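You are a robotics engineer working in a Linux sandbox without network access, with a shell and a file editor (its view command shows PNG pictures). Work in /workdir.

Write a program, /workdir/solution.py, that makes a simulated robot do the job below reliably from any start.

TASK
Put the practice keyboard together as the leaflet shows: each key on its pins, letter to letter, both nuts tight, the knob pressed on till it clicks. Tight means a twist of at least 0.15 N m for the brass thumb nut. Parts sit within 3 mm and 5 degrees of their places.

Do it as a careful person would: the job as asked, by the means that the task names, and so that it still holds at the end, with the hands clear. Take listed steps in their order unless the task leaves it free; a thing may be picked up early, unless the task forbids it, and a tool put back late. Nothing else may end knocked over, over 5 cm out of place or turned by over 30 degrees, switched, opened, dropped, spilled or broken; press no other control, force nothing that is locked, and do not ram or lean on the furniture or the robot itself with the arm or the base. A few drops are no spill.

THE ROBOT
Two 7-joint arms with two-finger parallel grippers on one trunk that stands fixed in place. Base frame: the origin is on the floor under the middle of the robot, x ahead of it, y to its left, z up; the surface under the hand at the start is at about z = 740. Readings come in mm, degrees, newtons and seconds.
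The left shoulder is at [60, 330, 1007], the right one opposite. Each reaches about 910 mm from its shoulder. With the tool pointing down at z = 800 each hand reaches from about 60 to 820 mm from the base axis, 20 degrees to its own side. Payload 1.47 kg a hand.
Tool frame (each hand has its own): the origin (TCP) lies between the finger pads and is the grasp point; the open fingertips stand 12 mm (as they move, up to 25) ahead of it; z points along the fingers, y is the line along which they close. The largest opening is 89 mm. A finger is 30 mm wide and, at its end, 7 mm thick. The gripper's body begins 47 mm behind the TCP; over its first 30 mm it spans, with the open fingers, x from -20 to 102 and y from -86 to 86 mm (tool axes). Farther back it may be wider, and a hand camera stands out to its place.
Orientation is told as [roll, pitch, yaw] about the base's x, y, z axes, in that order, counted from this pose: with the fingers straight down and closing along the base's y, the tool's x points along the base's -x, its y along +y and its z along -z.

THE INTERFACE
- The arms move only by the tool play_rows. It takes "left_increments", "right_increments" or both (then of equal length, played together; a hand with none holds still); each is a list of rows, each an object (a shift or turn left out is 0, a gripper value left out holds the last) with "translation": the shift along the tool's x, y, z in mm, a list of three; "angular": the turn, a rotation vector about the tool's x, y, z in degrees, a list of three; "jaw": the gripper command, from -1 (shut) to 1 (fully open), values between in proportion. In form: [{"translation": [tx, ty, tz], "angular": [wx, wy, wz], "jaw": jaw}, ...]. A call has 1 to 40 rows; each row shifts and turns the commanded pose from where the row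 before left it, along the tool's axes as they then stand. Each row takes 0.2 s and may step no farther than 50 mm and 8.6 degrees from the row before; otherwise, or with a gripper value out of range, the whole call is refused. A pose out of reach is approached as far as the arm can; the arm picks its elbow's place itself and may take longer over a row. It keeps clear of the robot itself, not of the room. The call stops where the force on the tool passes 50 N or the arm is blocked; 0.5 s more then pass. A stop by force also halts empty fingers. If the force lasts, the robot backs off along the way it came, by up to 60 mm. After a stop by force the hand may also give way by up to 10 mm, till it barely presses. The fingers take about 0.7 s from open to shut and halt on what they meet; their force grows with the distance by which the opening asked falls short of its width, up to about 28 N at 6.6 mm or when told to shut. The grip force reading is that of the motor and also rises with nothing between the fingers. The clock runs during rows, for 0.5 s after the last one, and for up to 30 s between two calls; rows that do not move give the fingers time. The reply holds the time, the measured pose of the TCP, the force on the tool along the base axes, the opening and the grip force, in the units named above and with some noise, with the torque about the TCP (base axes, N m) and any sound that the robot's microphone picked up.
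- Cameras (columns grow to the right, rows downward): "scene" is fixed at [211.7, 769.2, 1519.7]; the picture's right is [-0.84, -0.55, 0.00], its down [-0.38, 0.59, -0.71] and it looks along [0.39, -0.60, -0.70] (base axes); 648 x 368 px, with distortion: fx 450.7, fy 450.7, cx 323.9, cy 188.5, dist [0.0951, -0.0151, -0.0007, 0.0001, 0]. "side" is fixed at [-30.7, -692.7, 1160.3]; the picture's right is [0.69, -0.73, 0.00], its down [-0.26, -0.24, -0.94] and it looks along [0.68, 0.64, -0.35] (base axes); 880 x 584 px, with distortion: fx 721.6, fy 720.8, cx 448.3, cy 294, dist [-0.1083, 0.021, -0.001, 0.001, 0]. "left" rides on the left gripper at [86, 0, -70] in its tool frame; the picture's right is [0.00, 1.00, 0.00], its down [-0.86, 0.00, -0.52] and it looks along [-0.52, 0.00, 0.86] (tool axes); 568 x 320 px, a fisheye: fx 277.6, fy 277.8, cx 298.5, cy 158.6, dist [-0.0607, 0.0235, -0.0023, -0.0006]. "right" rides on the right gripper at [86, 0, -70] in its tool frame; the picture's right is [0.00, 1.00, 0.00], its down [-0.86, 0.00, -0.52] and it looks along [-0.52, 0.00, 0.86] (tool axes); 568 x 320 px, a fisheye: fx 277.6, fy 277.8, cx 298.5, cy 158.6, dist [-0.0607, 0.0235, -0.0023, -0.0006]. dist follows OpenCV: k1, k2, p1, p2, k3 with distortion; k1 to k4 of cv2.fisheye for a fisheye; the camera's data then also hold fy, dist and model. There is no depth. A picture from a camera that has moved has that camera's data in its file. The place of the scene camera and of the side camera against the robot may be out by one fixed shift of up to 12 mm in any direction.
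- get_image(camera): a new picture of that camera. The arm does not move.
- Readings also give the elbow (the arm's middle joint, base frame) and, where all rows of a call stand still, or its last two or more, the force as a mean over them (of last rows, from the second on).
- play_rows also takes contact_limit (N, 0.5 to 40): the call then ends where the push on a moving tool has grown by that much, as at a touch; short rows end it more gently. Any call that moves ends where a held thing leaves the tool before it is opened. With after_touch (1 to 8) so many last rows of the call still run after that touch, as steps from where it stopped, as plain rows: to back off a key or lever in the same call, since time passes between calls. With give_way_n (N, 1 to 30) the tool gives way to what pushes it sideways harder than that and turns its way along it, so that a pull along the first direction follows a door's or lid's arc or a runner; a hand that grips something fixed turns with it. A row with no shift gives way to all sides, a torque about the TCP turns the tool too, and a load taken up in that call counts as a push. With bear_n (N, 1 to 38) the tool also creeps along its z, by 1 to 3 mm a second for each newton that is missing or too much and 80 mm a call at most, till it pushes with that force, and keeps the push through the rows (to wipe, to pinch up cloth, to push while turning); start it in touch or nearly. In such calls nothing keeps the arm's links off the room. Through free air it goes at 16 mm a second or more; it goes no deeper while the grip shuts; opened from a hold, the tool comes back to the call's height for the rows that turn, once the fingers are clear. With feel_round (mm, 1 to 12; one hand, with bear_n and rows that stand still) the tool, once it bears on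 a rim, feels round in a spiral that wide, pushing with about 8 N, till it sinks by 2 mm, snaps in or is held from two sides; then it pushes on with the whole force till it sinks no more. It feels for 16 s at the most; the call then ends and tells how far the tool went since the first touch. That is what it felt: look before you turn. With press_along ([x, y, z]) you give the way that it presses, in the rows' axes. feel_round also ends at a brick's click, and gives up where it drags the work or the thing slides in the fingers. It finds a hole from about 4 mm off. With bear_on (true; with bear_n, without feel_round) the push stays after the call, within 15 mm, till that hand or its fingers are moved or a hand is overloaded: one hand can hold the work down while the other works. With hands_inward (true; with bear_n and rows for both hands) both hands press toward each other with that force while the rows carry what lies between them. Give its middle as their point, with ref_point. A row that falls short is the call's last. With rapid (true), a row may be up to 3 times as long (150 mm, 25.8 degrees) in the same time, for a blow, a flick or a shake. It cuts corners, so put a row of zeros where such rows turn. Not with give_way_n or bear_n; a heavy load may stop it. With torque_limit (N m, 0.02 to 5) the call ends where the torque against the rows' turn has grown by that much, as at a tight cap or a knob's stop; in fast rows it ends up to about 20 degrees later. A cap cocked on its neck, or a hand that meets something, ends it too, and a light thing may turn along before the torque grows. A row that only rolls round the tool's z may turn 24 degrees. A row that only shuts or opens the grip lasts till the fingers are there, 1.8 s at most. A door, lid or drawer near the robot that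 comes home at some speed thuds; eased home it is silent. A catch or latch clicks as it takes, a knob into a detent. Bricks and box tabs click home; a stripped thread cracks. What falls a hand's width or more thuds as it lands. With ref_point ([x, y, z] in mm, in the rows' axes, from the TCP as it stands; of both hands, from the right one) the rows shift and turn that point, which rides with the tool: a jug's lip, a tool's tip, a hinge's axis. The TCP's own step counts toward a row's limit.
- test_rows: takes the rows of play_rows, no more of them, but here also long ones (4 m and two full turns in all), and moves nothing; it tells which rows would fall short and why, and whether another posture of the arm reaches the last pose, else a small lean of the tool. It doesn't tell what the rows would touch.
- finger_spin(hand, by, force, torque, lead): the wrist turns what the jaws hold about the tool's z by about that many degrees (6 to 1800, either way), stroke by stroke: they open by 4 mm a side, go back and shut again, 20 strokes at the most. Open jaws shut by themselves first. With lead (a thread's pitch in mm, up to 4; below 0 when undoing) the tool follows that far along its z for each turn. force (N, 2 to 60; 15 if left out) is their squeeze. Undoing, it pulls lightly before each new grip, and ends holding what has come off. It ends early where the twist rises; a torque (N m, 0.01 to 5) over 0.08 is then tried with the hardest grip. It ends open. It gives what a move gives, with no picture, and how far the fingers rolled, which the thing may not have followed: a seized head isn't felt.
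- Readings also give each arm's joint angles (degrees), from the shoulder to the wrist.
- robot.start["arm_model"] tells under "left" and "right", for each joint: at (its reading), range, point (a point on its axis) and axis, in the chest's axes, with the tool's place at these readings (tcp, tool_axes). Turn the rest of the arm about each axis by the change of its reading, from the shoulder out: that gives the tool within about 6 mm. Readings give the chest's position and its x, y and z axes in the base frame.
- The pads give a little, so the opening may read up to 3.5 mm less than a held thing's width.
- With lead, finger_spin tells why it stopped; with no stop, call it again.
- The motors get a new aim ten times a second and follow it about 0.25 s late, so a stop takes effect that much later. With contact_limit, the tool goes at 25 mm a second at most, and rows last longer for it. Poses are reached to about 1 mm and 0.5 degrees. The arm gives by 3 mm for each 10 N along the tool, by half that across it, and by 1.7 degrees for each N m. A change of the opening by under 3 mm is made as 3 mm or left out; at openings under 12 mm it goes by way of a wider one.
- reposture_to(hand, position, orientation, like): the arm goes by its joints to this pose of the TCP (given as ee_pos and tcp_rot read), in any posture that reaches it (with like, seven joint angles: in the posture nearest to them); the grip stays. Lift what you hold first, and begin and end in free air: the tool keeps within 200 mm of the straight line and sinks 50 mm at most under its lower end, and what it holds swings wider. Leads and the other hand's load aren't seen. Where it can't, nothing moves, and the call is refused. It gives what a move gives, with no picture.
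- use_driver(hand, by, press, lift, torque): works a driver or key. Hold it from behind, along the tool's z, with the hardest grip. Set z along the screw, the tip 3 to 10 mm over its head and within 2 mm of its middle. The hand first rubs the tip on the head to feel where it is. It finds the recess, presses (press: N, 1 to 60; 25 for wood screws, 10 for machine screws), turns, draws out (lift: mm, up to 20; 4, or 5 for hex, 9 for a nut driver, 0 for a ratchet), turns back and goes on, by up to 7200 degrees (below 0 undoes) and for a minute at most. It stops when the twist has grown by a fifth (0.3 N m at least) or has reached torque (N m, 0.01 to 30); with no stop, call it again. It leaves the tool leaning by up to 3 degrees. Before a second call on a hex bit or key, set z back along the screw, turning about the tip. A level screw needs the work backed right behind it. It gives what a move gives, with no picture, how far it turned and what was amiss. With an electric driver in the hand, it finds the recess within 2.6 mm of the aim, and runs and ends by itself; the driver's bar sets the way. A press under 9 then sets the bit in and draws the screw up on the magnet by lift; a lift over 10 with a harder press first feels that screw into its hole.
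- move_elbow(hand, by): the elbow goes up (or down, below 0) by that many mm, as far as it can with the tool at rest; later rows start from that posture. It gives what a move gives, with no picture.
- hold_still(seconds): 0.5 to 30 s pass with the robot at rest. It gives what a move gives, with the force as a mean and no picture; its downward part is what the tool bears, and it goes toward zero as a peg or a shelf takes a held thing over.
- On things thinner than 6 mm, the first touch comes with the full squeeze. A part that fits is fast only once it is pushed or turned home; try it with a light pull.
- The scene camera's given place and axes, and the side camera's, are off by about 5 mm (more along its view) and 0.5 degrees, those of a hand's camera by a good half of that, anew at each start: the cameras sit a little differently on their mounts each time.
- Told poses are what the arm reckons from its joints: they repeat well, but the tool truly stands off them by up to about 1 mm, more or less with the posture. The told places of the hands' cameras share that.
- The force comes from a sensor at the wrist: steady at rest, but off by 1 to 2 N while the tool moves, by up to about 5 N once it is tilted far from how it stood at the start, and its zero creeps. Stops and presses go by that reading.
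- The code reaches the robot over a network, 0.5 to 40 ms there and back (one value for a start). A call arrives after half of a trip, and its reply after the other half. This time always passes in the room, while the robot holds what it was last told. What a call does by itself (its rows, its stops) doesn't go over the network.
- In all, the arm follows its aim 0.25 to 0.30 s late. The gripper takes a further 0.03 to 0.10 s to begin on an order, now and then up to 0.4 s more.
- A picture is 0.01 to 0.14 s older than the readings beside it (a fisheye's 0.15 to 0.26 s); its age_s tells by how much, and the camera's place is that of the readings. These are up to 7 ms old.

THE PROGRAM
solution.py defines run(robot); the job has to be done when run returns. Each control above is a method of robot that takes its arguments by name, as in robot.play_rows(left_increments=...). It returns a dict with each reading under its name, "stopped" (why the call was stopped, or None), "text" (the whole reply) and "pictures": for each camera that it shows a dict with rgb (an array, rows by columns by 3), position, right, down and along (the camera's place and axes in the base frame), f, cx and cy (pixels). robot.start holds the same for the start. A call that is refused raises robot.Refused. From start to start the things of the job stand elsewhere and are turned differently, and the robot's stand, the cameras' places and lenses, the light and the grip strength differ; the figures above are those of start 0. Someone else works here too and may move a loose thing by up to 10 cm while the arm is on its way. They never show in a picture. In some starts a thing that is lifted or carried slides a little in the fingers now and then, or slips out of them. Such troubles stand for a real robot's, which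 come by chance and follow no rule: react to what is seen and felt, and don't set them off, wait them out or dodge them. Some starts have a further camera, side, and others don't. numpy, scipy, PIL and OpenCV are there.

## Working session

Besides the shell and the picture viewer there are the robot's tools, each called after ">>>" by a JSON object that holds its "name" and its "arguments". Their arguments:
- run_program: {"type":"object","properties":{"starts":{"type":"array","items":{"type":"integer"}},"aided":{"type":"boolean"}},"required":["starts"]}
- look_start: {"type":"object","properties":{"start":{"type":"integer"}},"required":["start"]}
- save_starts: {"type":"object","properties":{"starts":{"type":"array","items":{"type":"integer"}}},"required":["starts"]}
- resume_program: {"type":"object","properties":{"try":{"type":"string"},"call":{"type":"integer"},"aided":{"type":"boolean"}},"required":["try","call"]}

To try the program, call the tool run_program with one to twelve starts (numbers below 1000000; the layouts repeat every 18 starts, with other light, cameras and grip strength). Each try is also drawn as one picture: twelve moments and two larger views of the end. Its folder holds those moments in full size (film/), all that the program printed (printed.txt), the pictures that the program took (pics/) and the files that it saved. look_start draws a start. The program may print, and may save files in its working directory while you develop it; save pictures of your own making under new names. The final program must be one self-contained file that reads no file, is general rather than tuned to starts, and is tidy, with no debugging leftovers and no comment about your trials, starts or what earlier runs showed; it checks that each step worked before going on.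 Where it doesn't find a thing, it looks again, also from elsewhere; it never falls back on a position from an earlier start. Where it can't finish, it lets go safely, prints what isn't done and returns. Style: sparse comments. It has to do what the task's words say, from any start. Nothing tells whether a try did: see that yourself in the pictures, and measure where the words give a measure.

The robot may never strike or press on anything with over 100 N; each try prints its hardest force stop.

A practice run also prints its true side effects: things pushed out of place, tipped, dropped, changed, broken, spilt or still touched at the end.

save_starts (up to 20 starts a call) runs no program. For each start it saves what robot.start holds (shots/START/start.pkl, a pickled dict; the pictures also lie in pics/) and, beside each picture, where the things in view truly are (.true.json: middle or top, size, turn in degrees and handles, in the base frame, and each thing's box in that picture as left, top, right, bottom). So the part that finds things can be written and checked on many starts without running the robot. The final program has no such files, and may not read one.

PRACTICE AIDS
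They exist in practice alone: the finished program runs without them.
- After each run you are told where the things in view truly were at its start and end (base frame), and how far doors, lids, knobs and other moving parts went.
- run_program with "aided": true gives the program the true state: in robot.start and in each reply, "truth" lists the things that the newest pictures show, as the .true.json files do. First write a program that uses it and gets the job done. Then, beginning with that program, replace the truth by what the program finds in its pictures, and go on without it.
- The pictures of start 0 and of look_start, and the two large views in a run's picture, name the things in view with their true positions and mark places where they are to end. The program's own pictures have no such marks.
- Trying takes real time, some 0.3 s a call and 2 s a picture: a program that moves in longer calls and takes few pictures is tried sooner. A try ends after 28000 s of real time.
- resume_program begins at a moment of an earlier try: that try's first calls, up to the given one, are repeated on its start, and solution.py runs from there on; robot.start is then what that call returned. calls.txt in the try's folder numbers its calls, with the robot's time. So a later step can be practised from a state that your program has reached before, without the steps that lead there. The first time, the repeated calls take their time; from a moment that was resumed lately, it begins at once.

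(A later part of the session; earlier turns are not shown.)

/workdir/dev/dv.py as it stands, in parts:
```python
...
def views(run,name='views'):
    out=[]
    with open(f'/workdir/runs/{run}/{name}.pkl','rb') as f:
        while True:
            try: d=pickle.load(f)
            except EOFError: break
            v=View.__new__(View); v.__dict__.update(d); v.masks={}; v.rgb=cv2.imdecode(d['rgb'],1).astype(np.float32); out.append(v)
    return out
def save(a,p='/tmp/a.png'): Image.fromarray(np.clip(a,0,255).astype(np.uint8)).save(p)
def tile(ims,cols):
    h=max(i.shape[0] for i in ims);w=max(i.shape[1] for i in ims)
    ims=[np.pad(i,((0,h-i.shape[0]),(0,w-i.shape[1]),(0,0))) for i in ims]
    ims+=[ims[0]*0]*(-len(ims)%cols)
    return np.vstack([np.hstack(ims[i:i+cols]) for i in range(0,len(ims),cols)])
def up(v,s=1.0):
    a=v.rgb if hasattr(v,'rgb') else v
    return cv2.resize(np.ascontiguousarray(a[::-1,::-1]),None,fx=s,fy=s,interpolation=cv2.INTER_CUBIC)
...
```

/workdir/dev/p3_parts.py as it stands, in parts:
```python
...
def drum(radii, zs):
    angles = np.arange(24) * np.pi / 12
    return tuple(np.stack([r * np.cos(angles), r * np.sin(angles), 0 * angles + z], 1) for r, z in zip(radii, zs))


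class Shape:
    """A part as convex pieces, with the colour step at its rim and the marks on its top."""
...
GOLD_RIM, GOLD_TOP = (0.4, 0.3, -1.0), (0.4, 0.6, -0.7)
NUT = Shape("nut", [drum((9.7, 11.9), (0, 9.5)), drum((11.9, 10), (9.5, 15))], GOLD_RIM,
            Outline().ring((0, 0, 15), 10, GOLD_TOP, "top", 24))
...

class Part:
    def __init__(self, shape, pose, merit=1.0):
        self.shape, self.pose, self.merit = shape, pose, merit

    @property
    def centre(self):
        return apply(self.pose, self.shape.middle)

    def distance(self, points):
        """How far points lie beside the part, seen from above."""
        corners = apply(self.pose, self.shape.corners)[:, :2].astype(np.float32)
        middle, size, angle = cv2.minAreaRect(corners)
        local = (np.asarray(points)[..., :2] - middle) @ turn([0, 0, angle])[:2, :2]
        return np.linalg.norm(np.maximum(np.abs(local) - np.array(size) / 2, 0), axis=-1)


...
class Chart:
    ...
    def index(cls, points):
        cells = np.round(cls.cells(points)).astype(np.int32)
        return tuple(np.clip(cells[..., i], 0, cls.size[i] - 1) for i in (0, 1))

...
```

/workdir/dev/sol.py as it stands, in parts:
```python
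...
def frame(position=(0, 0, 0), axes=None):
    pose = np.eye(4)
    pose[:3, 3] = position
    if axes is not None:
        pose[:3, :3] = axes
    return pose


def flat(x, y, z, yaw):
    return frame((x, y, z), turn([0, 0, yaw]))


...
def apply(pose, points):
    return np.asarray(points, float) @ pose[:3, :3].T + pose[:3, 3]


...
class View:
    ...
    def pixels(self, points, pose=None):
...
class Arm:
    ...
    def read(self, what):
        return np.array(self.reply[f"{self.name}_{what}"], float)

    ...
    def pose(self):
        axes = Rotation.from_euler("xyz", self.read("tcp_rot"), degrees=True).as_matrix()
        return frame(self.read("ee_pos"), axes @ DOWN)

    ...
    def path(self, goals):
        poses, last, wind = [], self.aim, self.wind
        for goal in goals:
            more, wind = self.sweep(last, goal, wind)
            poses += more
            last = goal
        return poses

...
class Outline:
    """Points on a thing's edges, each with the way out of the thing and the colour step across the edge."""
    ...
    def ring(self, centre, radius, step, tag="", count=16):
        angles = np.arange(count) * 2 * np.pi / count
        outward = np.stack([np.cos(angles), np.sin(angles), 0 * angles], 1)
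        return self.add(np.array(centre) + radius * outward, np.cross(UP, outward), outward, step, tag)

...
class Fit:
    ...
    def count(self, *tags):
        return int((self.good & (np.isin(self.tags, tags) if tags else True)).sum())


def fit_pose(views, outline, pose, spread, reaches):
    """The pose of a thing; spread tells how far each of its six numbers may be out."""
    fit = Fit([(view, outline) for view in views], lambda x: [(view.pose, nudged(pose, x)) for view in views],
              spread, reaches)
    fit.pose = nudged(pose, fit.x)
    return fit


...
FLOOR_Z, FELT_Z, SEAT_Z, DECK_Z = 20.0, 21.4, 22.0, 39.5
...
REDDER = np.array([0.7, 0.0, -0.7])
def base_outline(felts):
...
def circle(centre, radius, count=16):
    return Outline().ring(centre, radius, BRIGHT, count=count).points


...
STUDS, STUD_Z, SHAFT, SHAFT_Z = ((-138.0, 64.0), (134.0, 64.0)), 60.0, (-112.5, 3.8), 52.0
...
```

View /tmp/a.png

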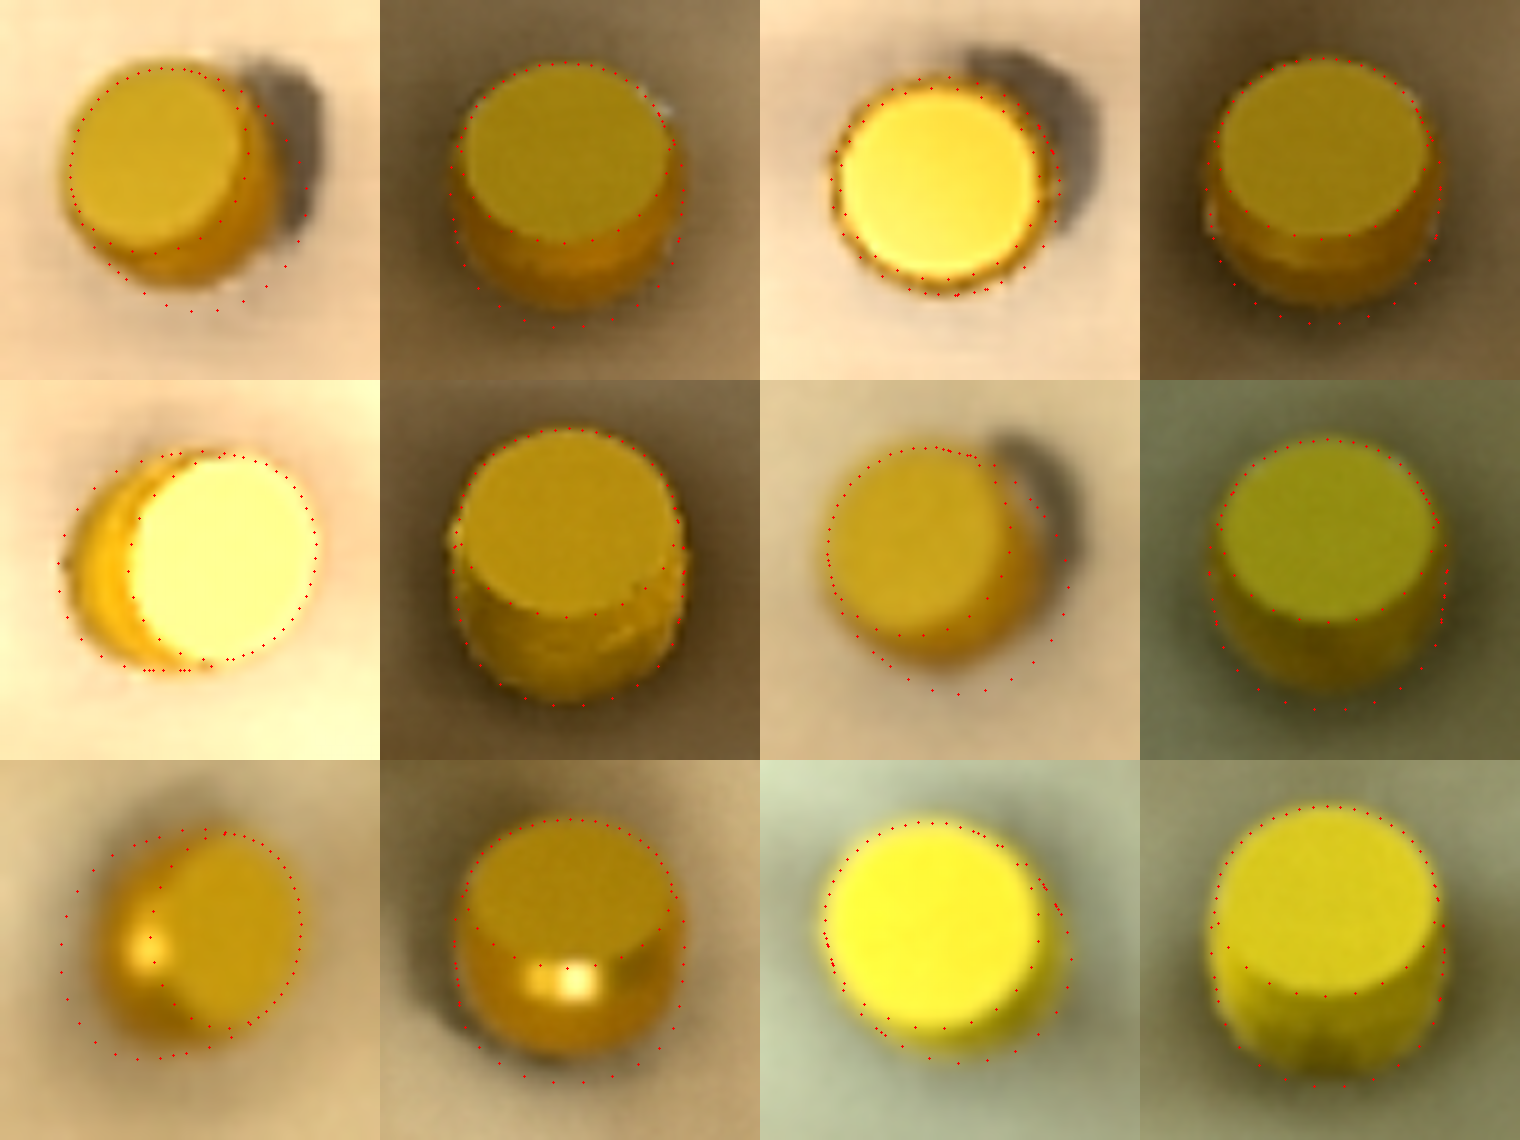

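```bash
cd /workdir/dev; python3 - <<'E'
s=open('p3_parts.py').read()
a=s.index('NUT = Shape('); b=s.index('class Part:')
s=s[:a]+'''NUT = Shape("nut", [drum((10.9, 11.85), (2.4, 11.5)), drum((11.85, 10.15), (11.5, 16))], GOLD_RIM,
            Outline().ring((0, 0, 16), 10.15, GOLD_TOP, "top", 24))
KNOB = Shape("knob", [drum((11.1, 11.8), (0.8, 10.6)), drum((11.8, 10.6), (10.6, 18))], GOLD_RIM,
             Outline().ring((0, 0, 18), 10.6, GOLD_TOP, "top", 24))


'''+s[b:]
open('p3_parts.py','w').write(s)
E
python3 t_find.py 010_start1 010_start7 008_start0 006_start18 006_start20 006_start24 006_start30; grep cal ../runs/010_start7/log.txt; cat > /tmp/c.py <<'E'
import sys; sys.path.insert(0,'/workdir/dev')
from dv import *
V=views('010_start7'); W=views('010_start1')
save(tile([up(v) for v in (V[20],V[21],V[22],V[25],V[33],V[39],W[18],W[19],W[23])],3))
E
python3 /tmp/c.py
```

```text
010_start1 | 14.2 | knob [350. 262.] m0.91
   round ['0.72/0.91', '0.81/0.64', '0.78/0.50']
010_start7 | 16.1 | nut d2.0 a0.0 m0.59 | knob [718. 376.] m0.92
   round ['0.84/0.92', '0.74/0.50', '0.59/0.45']
008_start0 | 12.0 | knob [777. 370.] m0.95
   round ['0.83/0.95', '0.87/0.58', '0.79/0.56']
006_start18 | 8.8 | knob [776. 370.] m0.92
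   round ['0.80/0.91', '0.89/0.61', '0.86/0.61']
006_start20 | 8.2 | knob [665. 529.] m0.98
   round ['0.87/0.98', '0.88/0.71', '0.86/0.64']
006_start24 | 10.0 | knob [495. 422.] m0.96
   round ['0.82/0.96', '0.87/0.62', '0.90/0.63']
006_start30 | 10.8 | knob [730. 458.] m0.95
   round ['0.82/0.95', '0.90/0.66', '0.83/0.67']
[10 13] cal 3 [-3.53  0.74  3.74 -0.47  0.06  0.07  3.56  5.02  0.01 -0.18] [574.05  38.37 740.01] -89.99852558269552 0.9681093394077449
[38 48] cal 3 [-0.44 -2.92  5.53 -0.3  -0.18  0.08  1.26  1.49 -0.   -0.18] [574.48  36.89 740.  ] -90.41361930091108 0.9535452322738386
```

View /tmp/a.png

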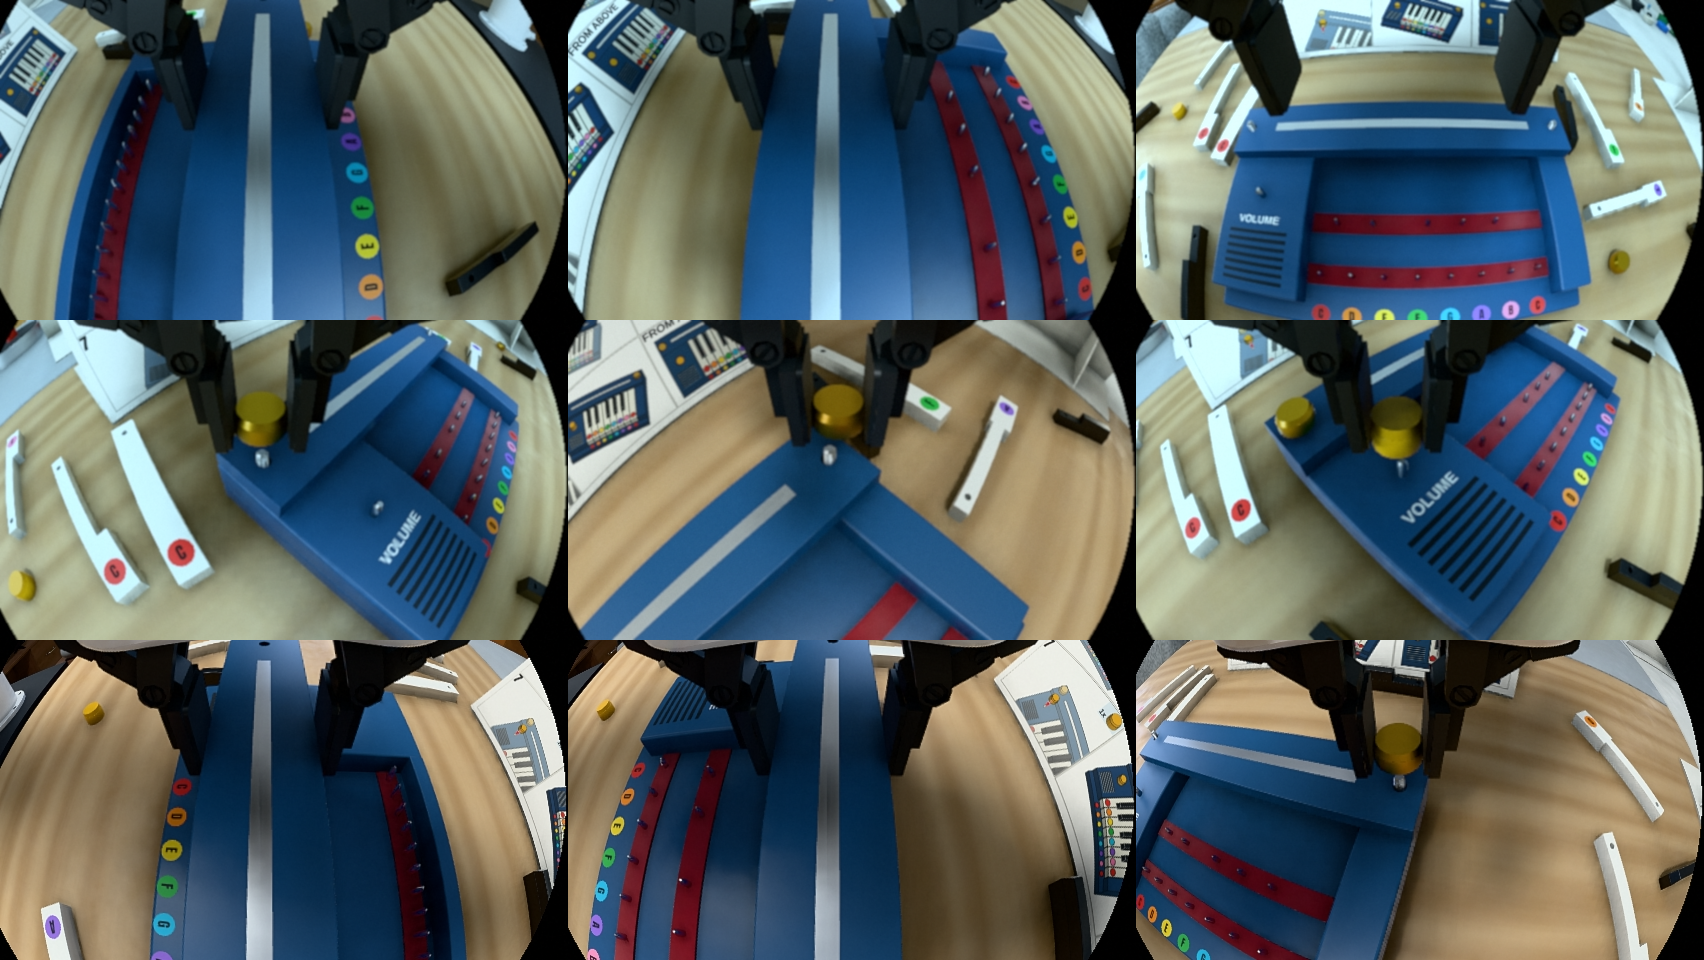

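```bash
cd /workdir/dev; cat > /tmp/c.py <<'E'
import sys; sys.path.insert(0,'/workdir/dev')
from dv import *
ims=[]
def show(v,base,c,z0,z1):
    sh=Shape('s',[drum((3,3),(z0,z1))],REDDER); P=base@frame((*c,0))
    p=v.pixels(apply(P,(0,0,(z0+z1)/2))); d=np.linalg.norm(v.pose[:3,3]-apply(P,(0,0,z1))); w=int(277*13/d)+2; c0=p.round().astype(int)-w
    a=np.pad(v.rgb,((50,50),(50,50),(0,0)))[c0[1]+50:c0[1]+2*w+50,c0[0]+50:c0[0]+2*w+50]; s=260/(2*w)
    if a.shape[:2]!=(2*w,2*w): return
    a=cv2.resize(np.clip(a*1.5,0,255),(260,260),interpolation=cv2.INTER_CUBIC)
    pts=np.vstack([circle((0,0,z0),3,20),circle((0,0,z1),3,20)])
    for q in (v.pixels(apply(P,pts))-c0+.5)*s-.5: cv2.circle(a,tuple(q.round().astype(int)),1,(255,0,0),-1)
    ims.append(a[::-1,::-1])
V=views('010_start7'); W=views('008_start0')
o=base_outline(False)
for v,b in [(V[i],flat(574,38.4,740,-90)) for i in (22,25,26,39,27,28)]+[(W[i],flat(624,38.4,740,-90)) for i in (23,26,27,29,30,32,33,34)]:
    f=fit_pose([v],o,b,(2,2,.3,.01,.01,.5),(4,3,2,1.5)); print(f.x,f.count('slot'),f.count('dot'))
    if f.count('slot')>20: show(v,f.pose,SHAFT,DECK_Z,52)
save(tile(ims,6))
E
python3 /tmp/c.py
```

```text
[ 0.01  0.16  0.2  -0.   -0.    0.1 ] 70 78
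[ 0.28  0.36 -0.14  0.    0.    0.11] 70 105
[-0.86  0.06 -0.13  0.    0.    0.56] 70 98
[ 0.3  -0.81 -0.06  0.   -0.    0.51] 70 124
[-0.9  -0.64 -0.06  0.    0.    0.97] 13 64
[-0.84 -0.71 -0.03  0.    0.    1.01] 52 82
[ 0.7  -0.14 -0.38  0.    0.   -0.23] 9 112
[ 0.26 -0.19  0.09 -0.    0.   -0.01] 68 1
[-0.12  0.27  0.42 -0.    0.    0.15] 70 128
[ 0.    0.03  0.01 -0.    0.   -0.01] 17 0
[ 0.15 -0.01  0.32 -0.   -0.    0.15] 70 128
[0. 0. 0. 0. 0. 0.] 0 0
[ 0.8   0.83  0.15 -0.    0.    0.06] 70 22
[ 0.07  0.14  0.46 -0.   -0.    0.13] 70 128
```

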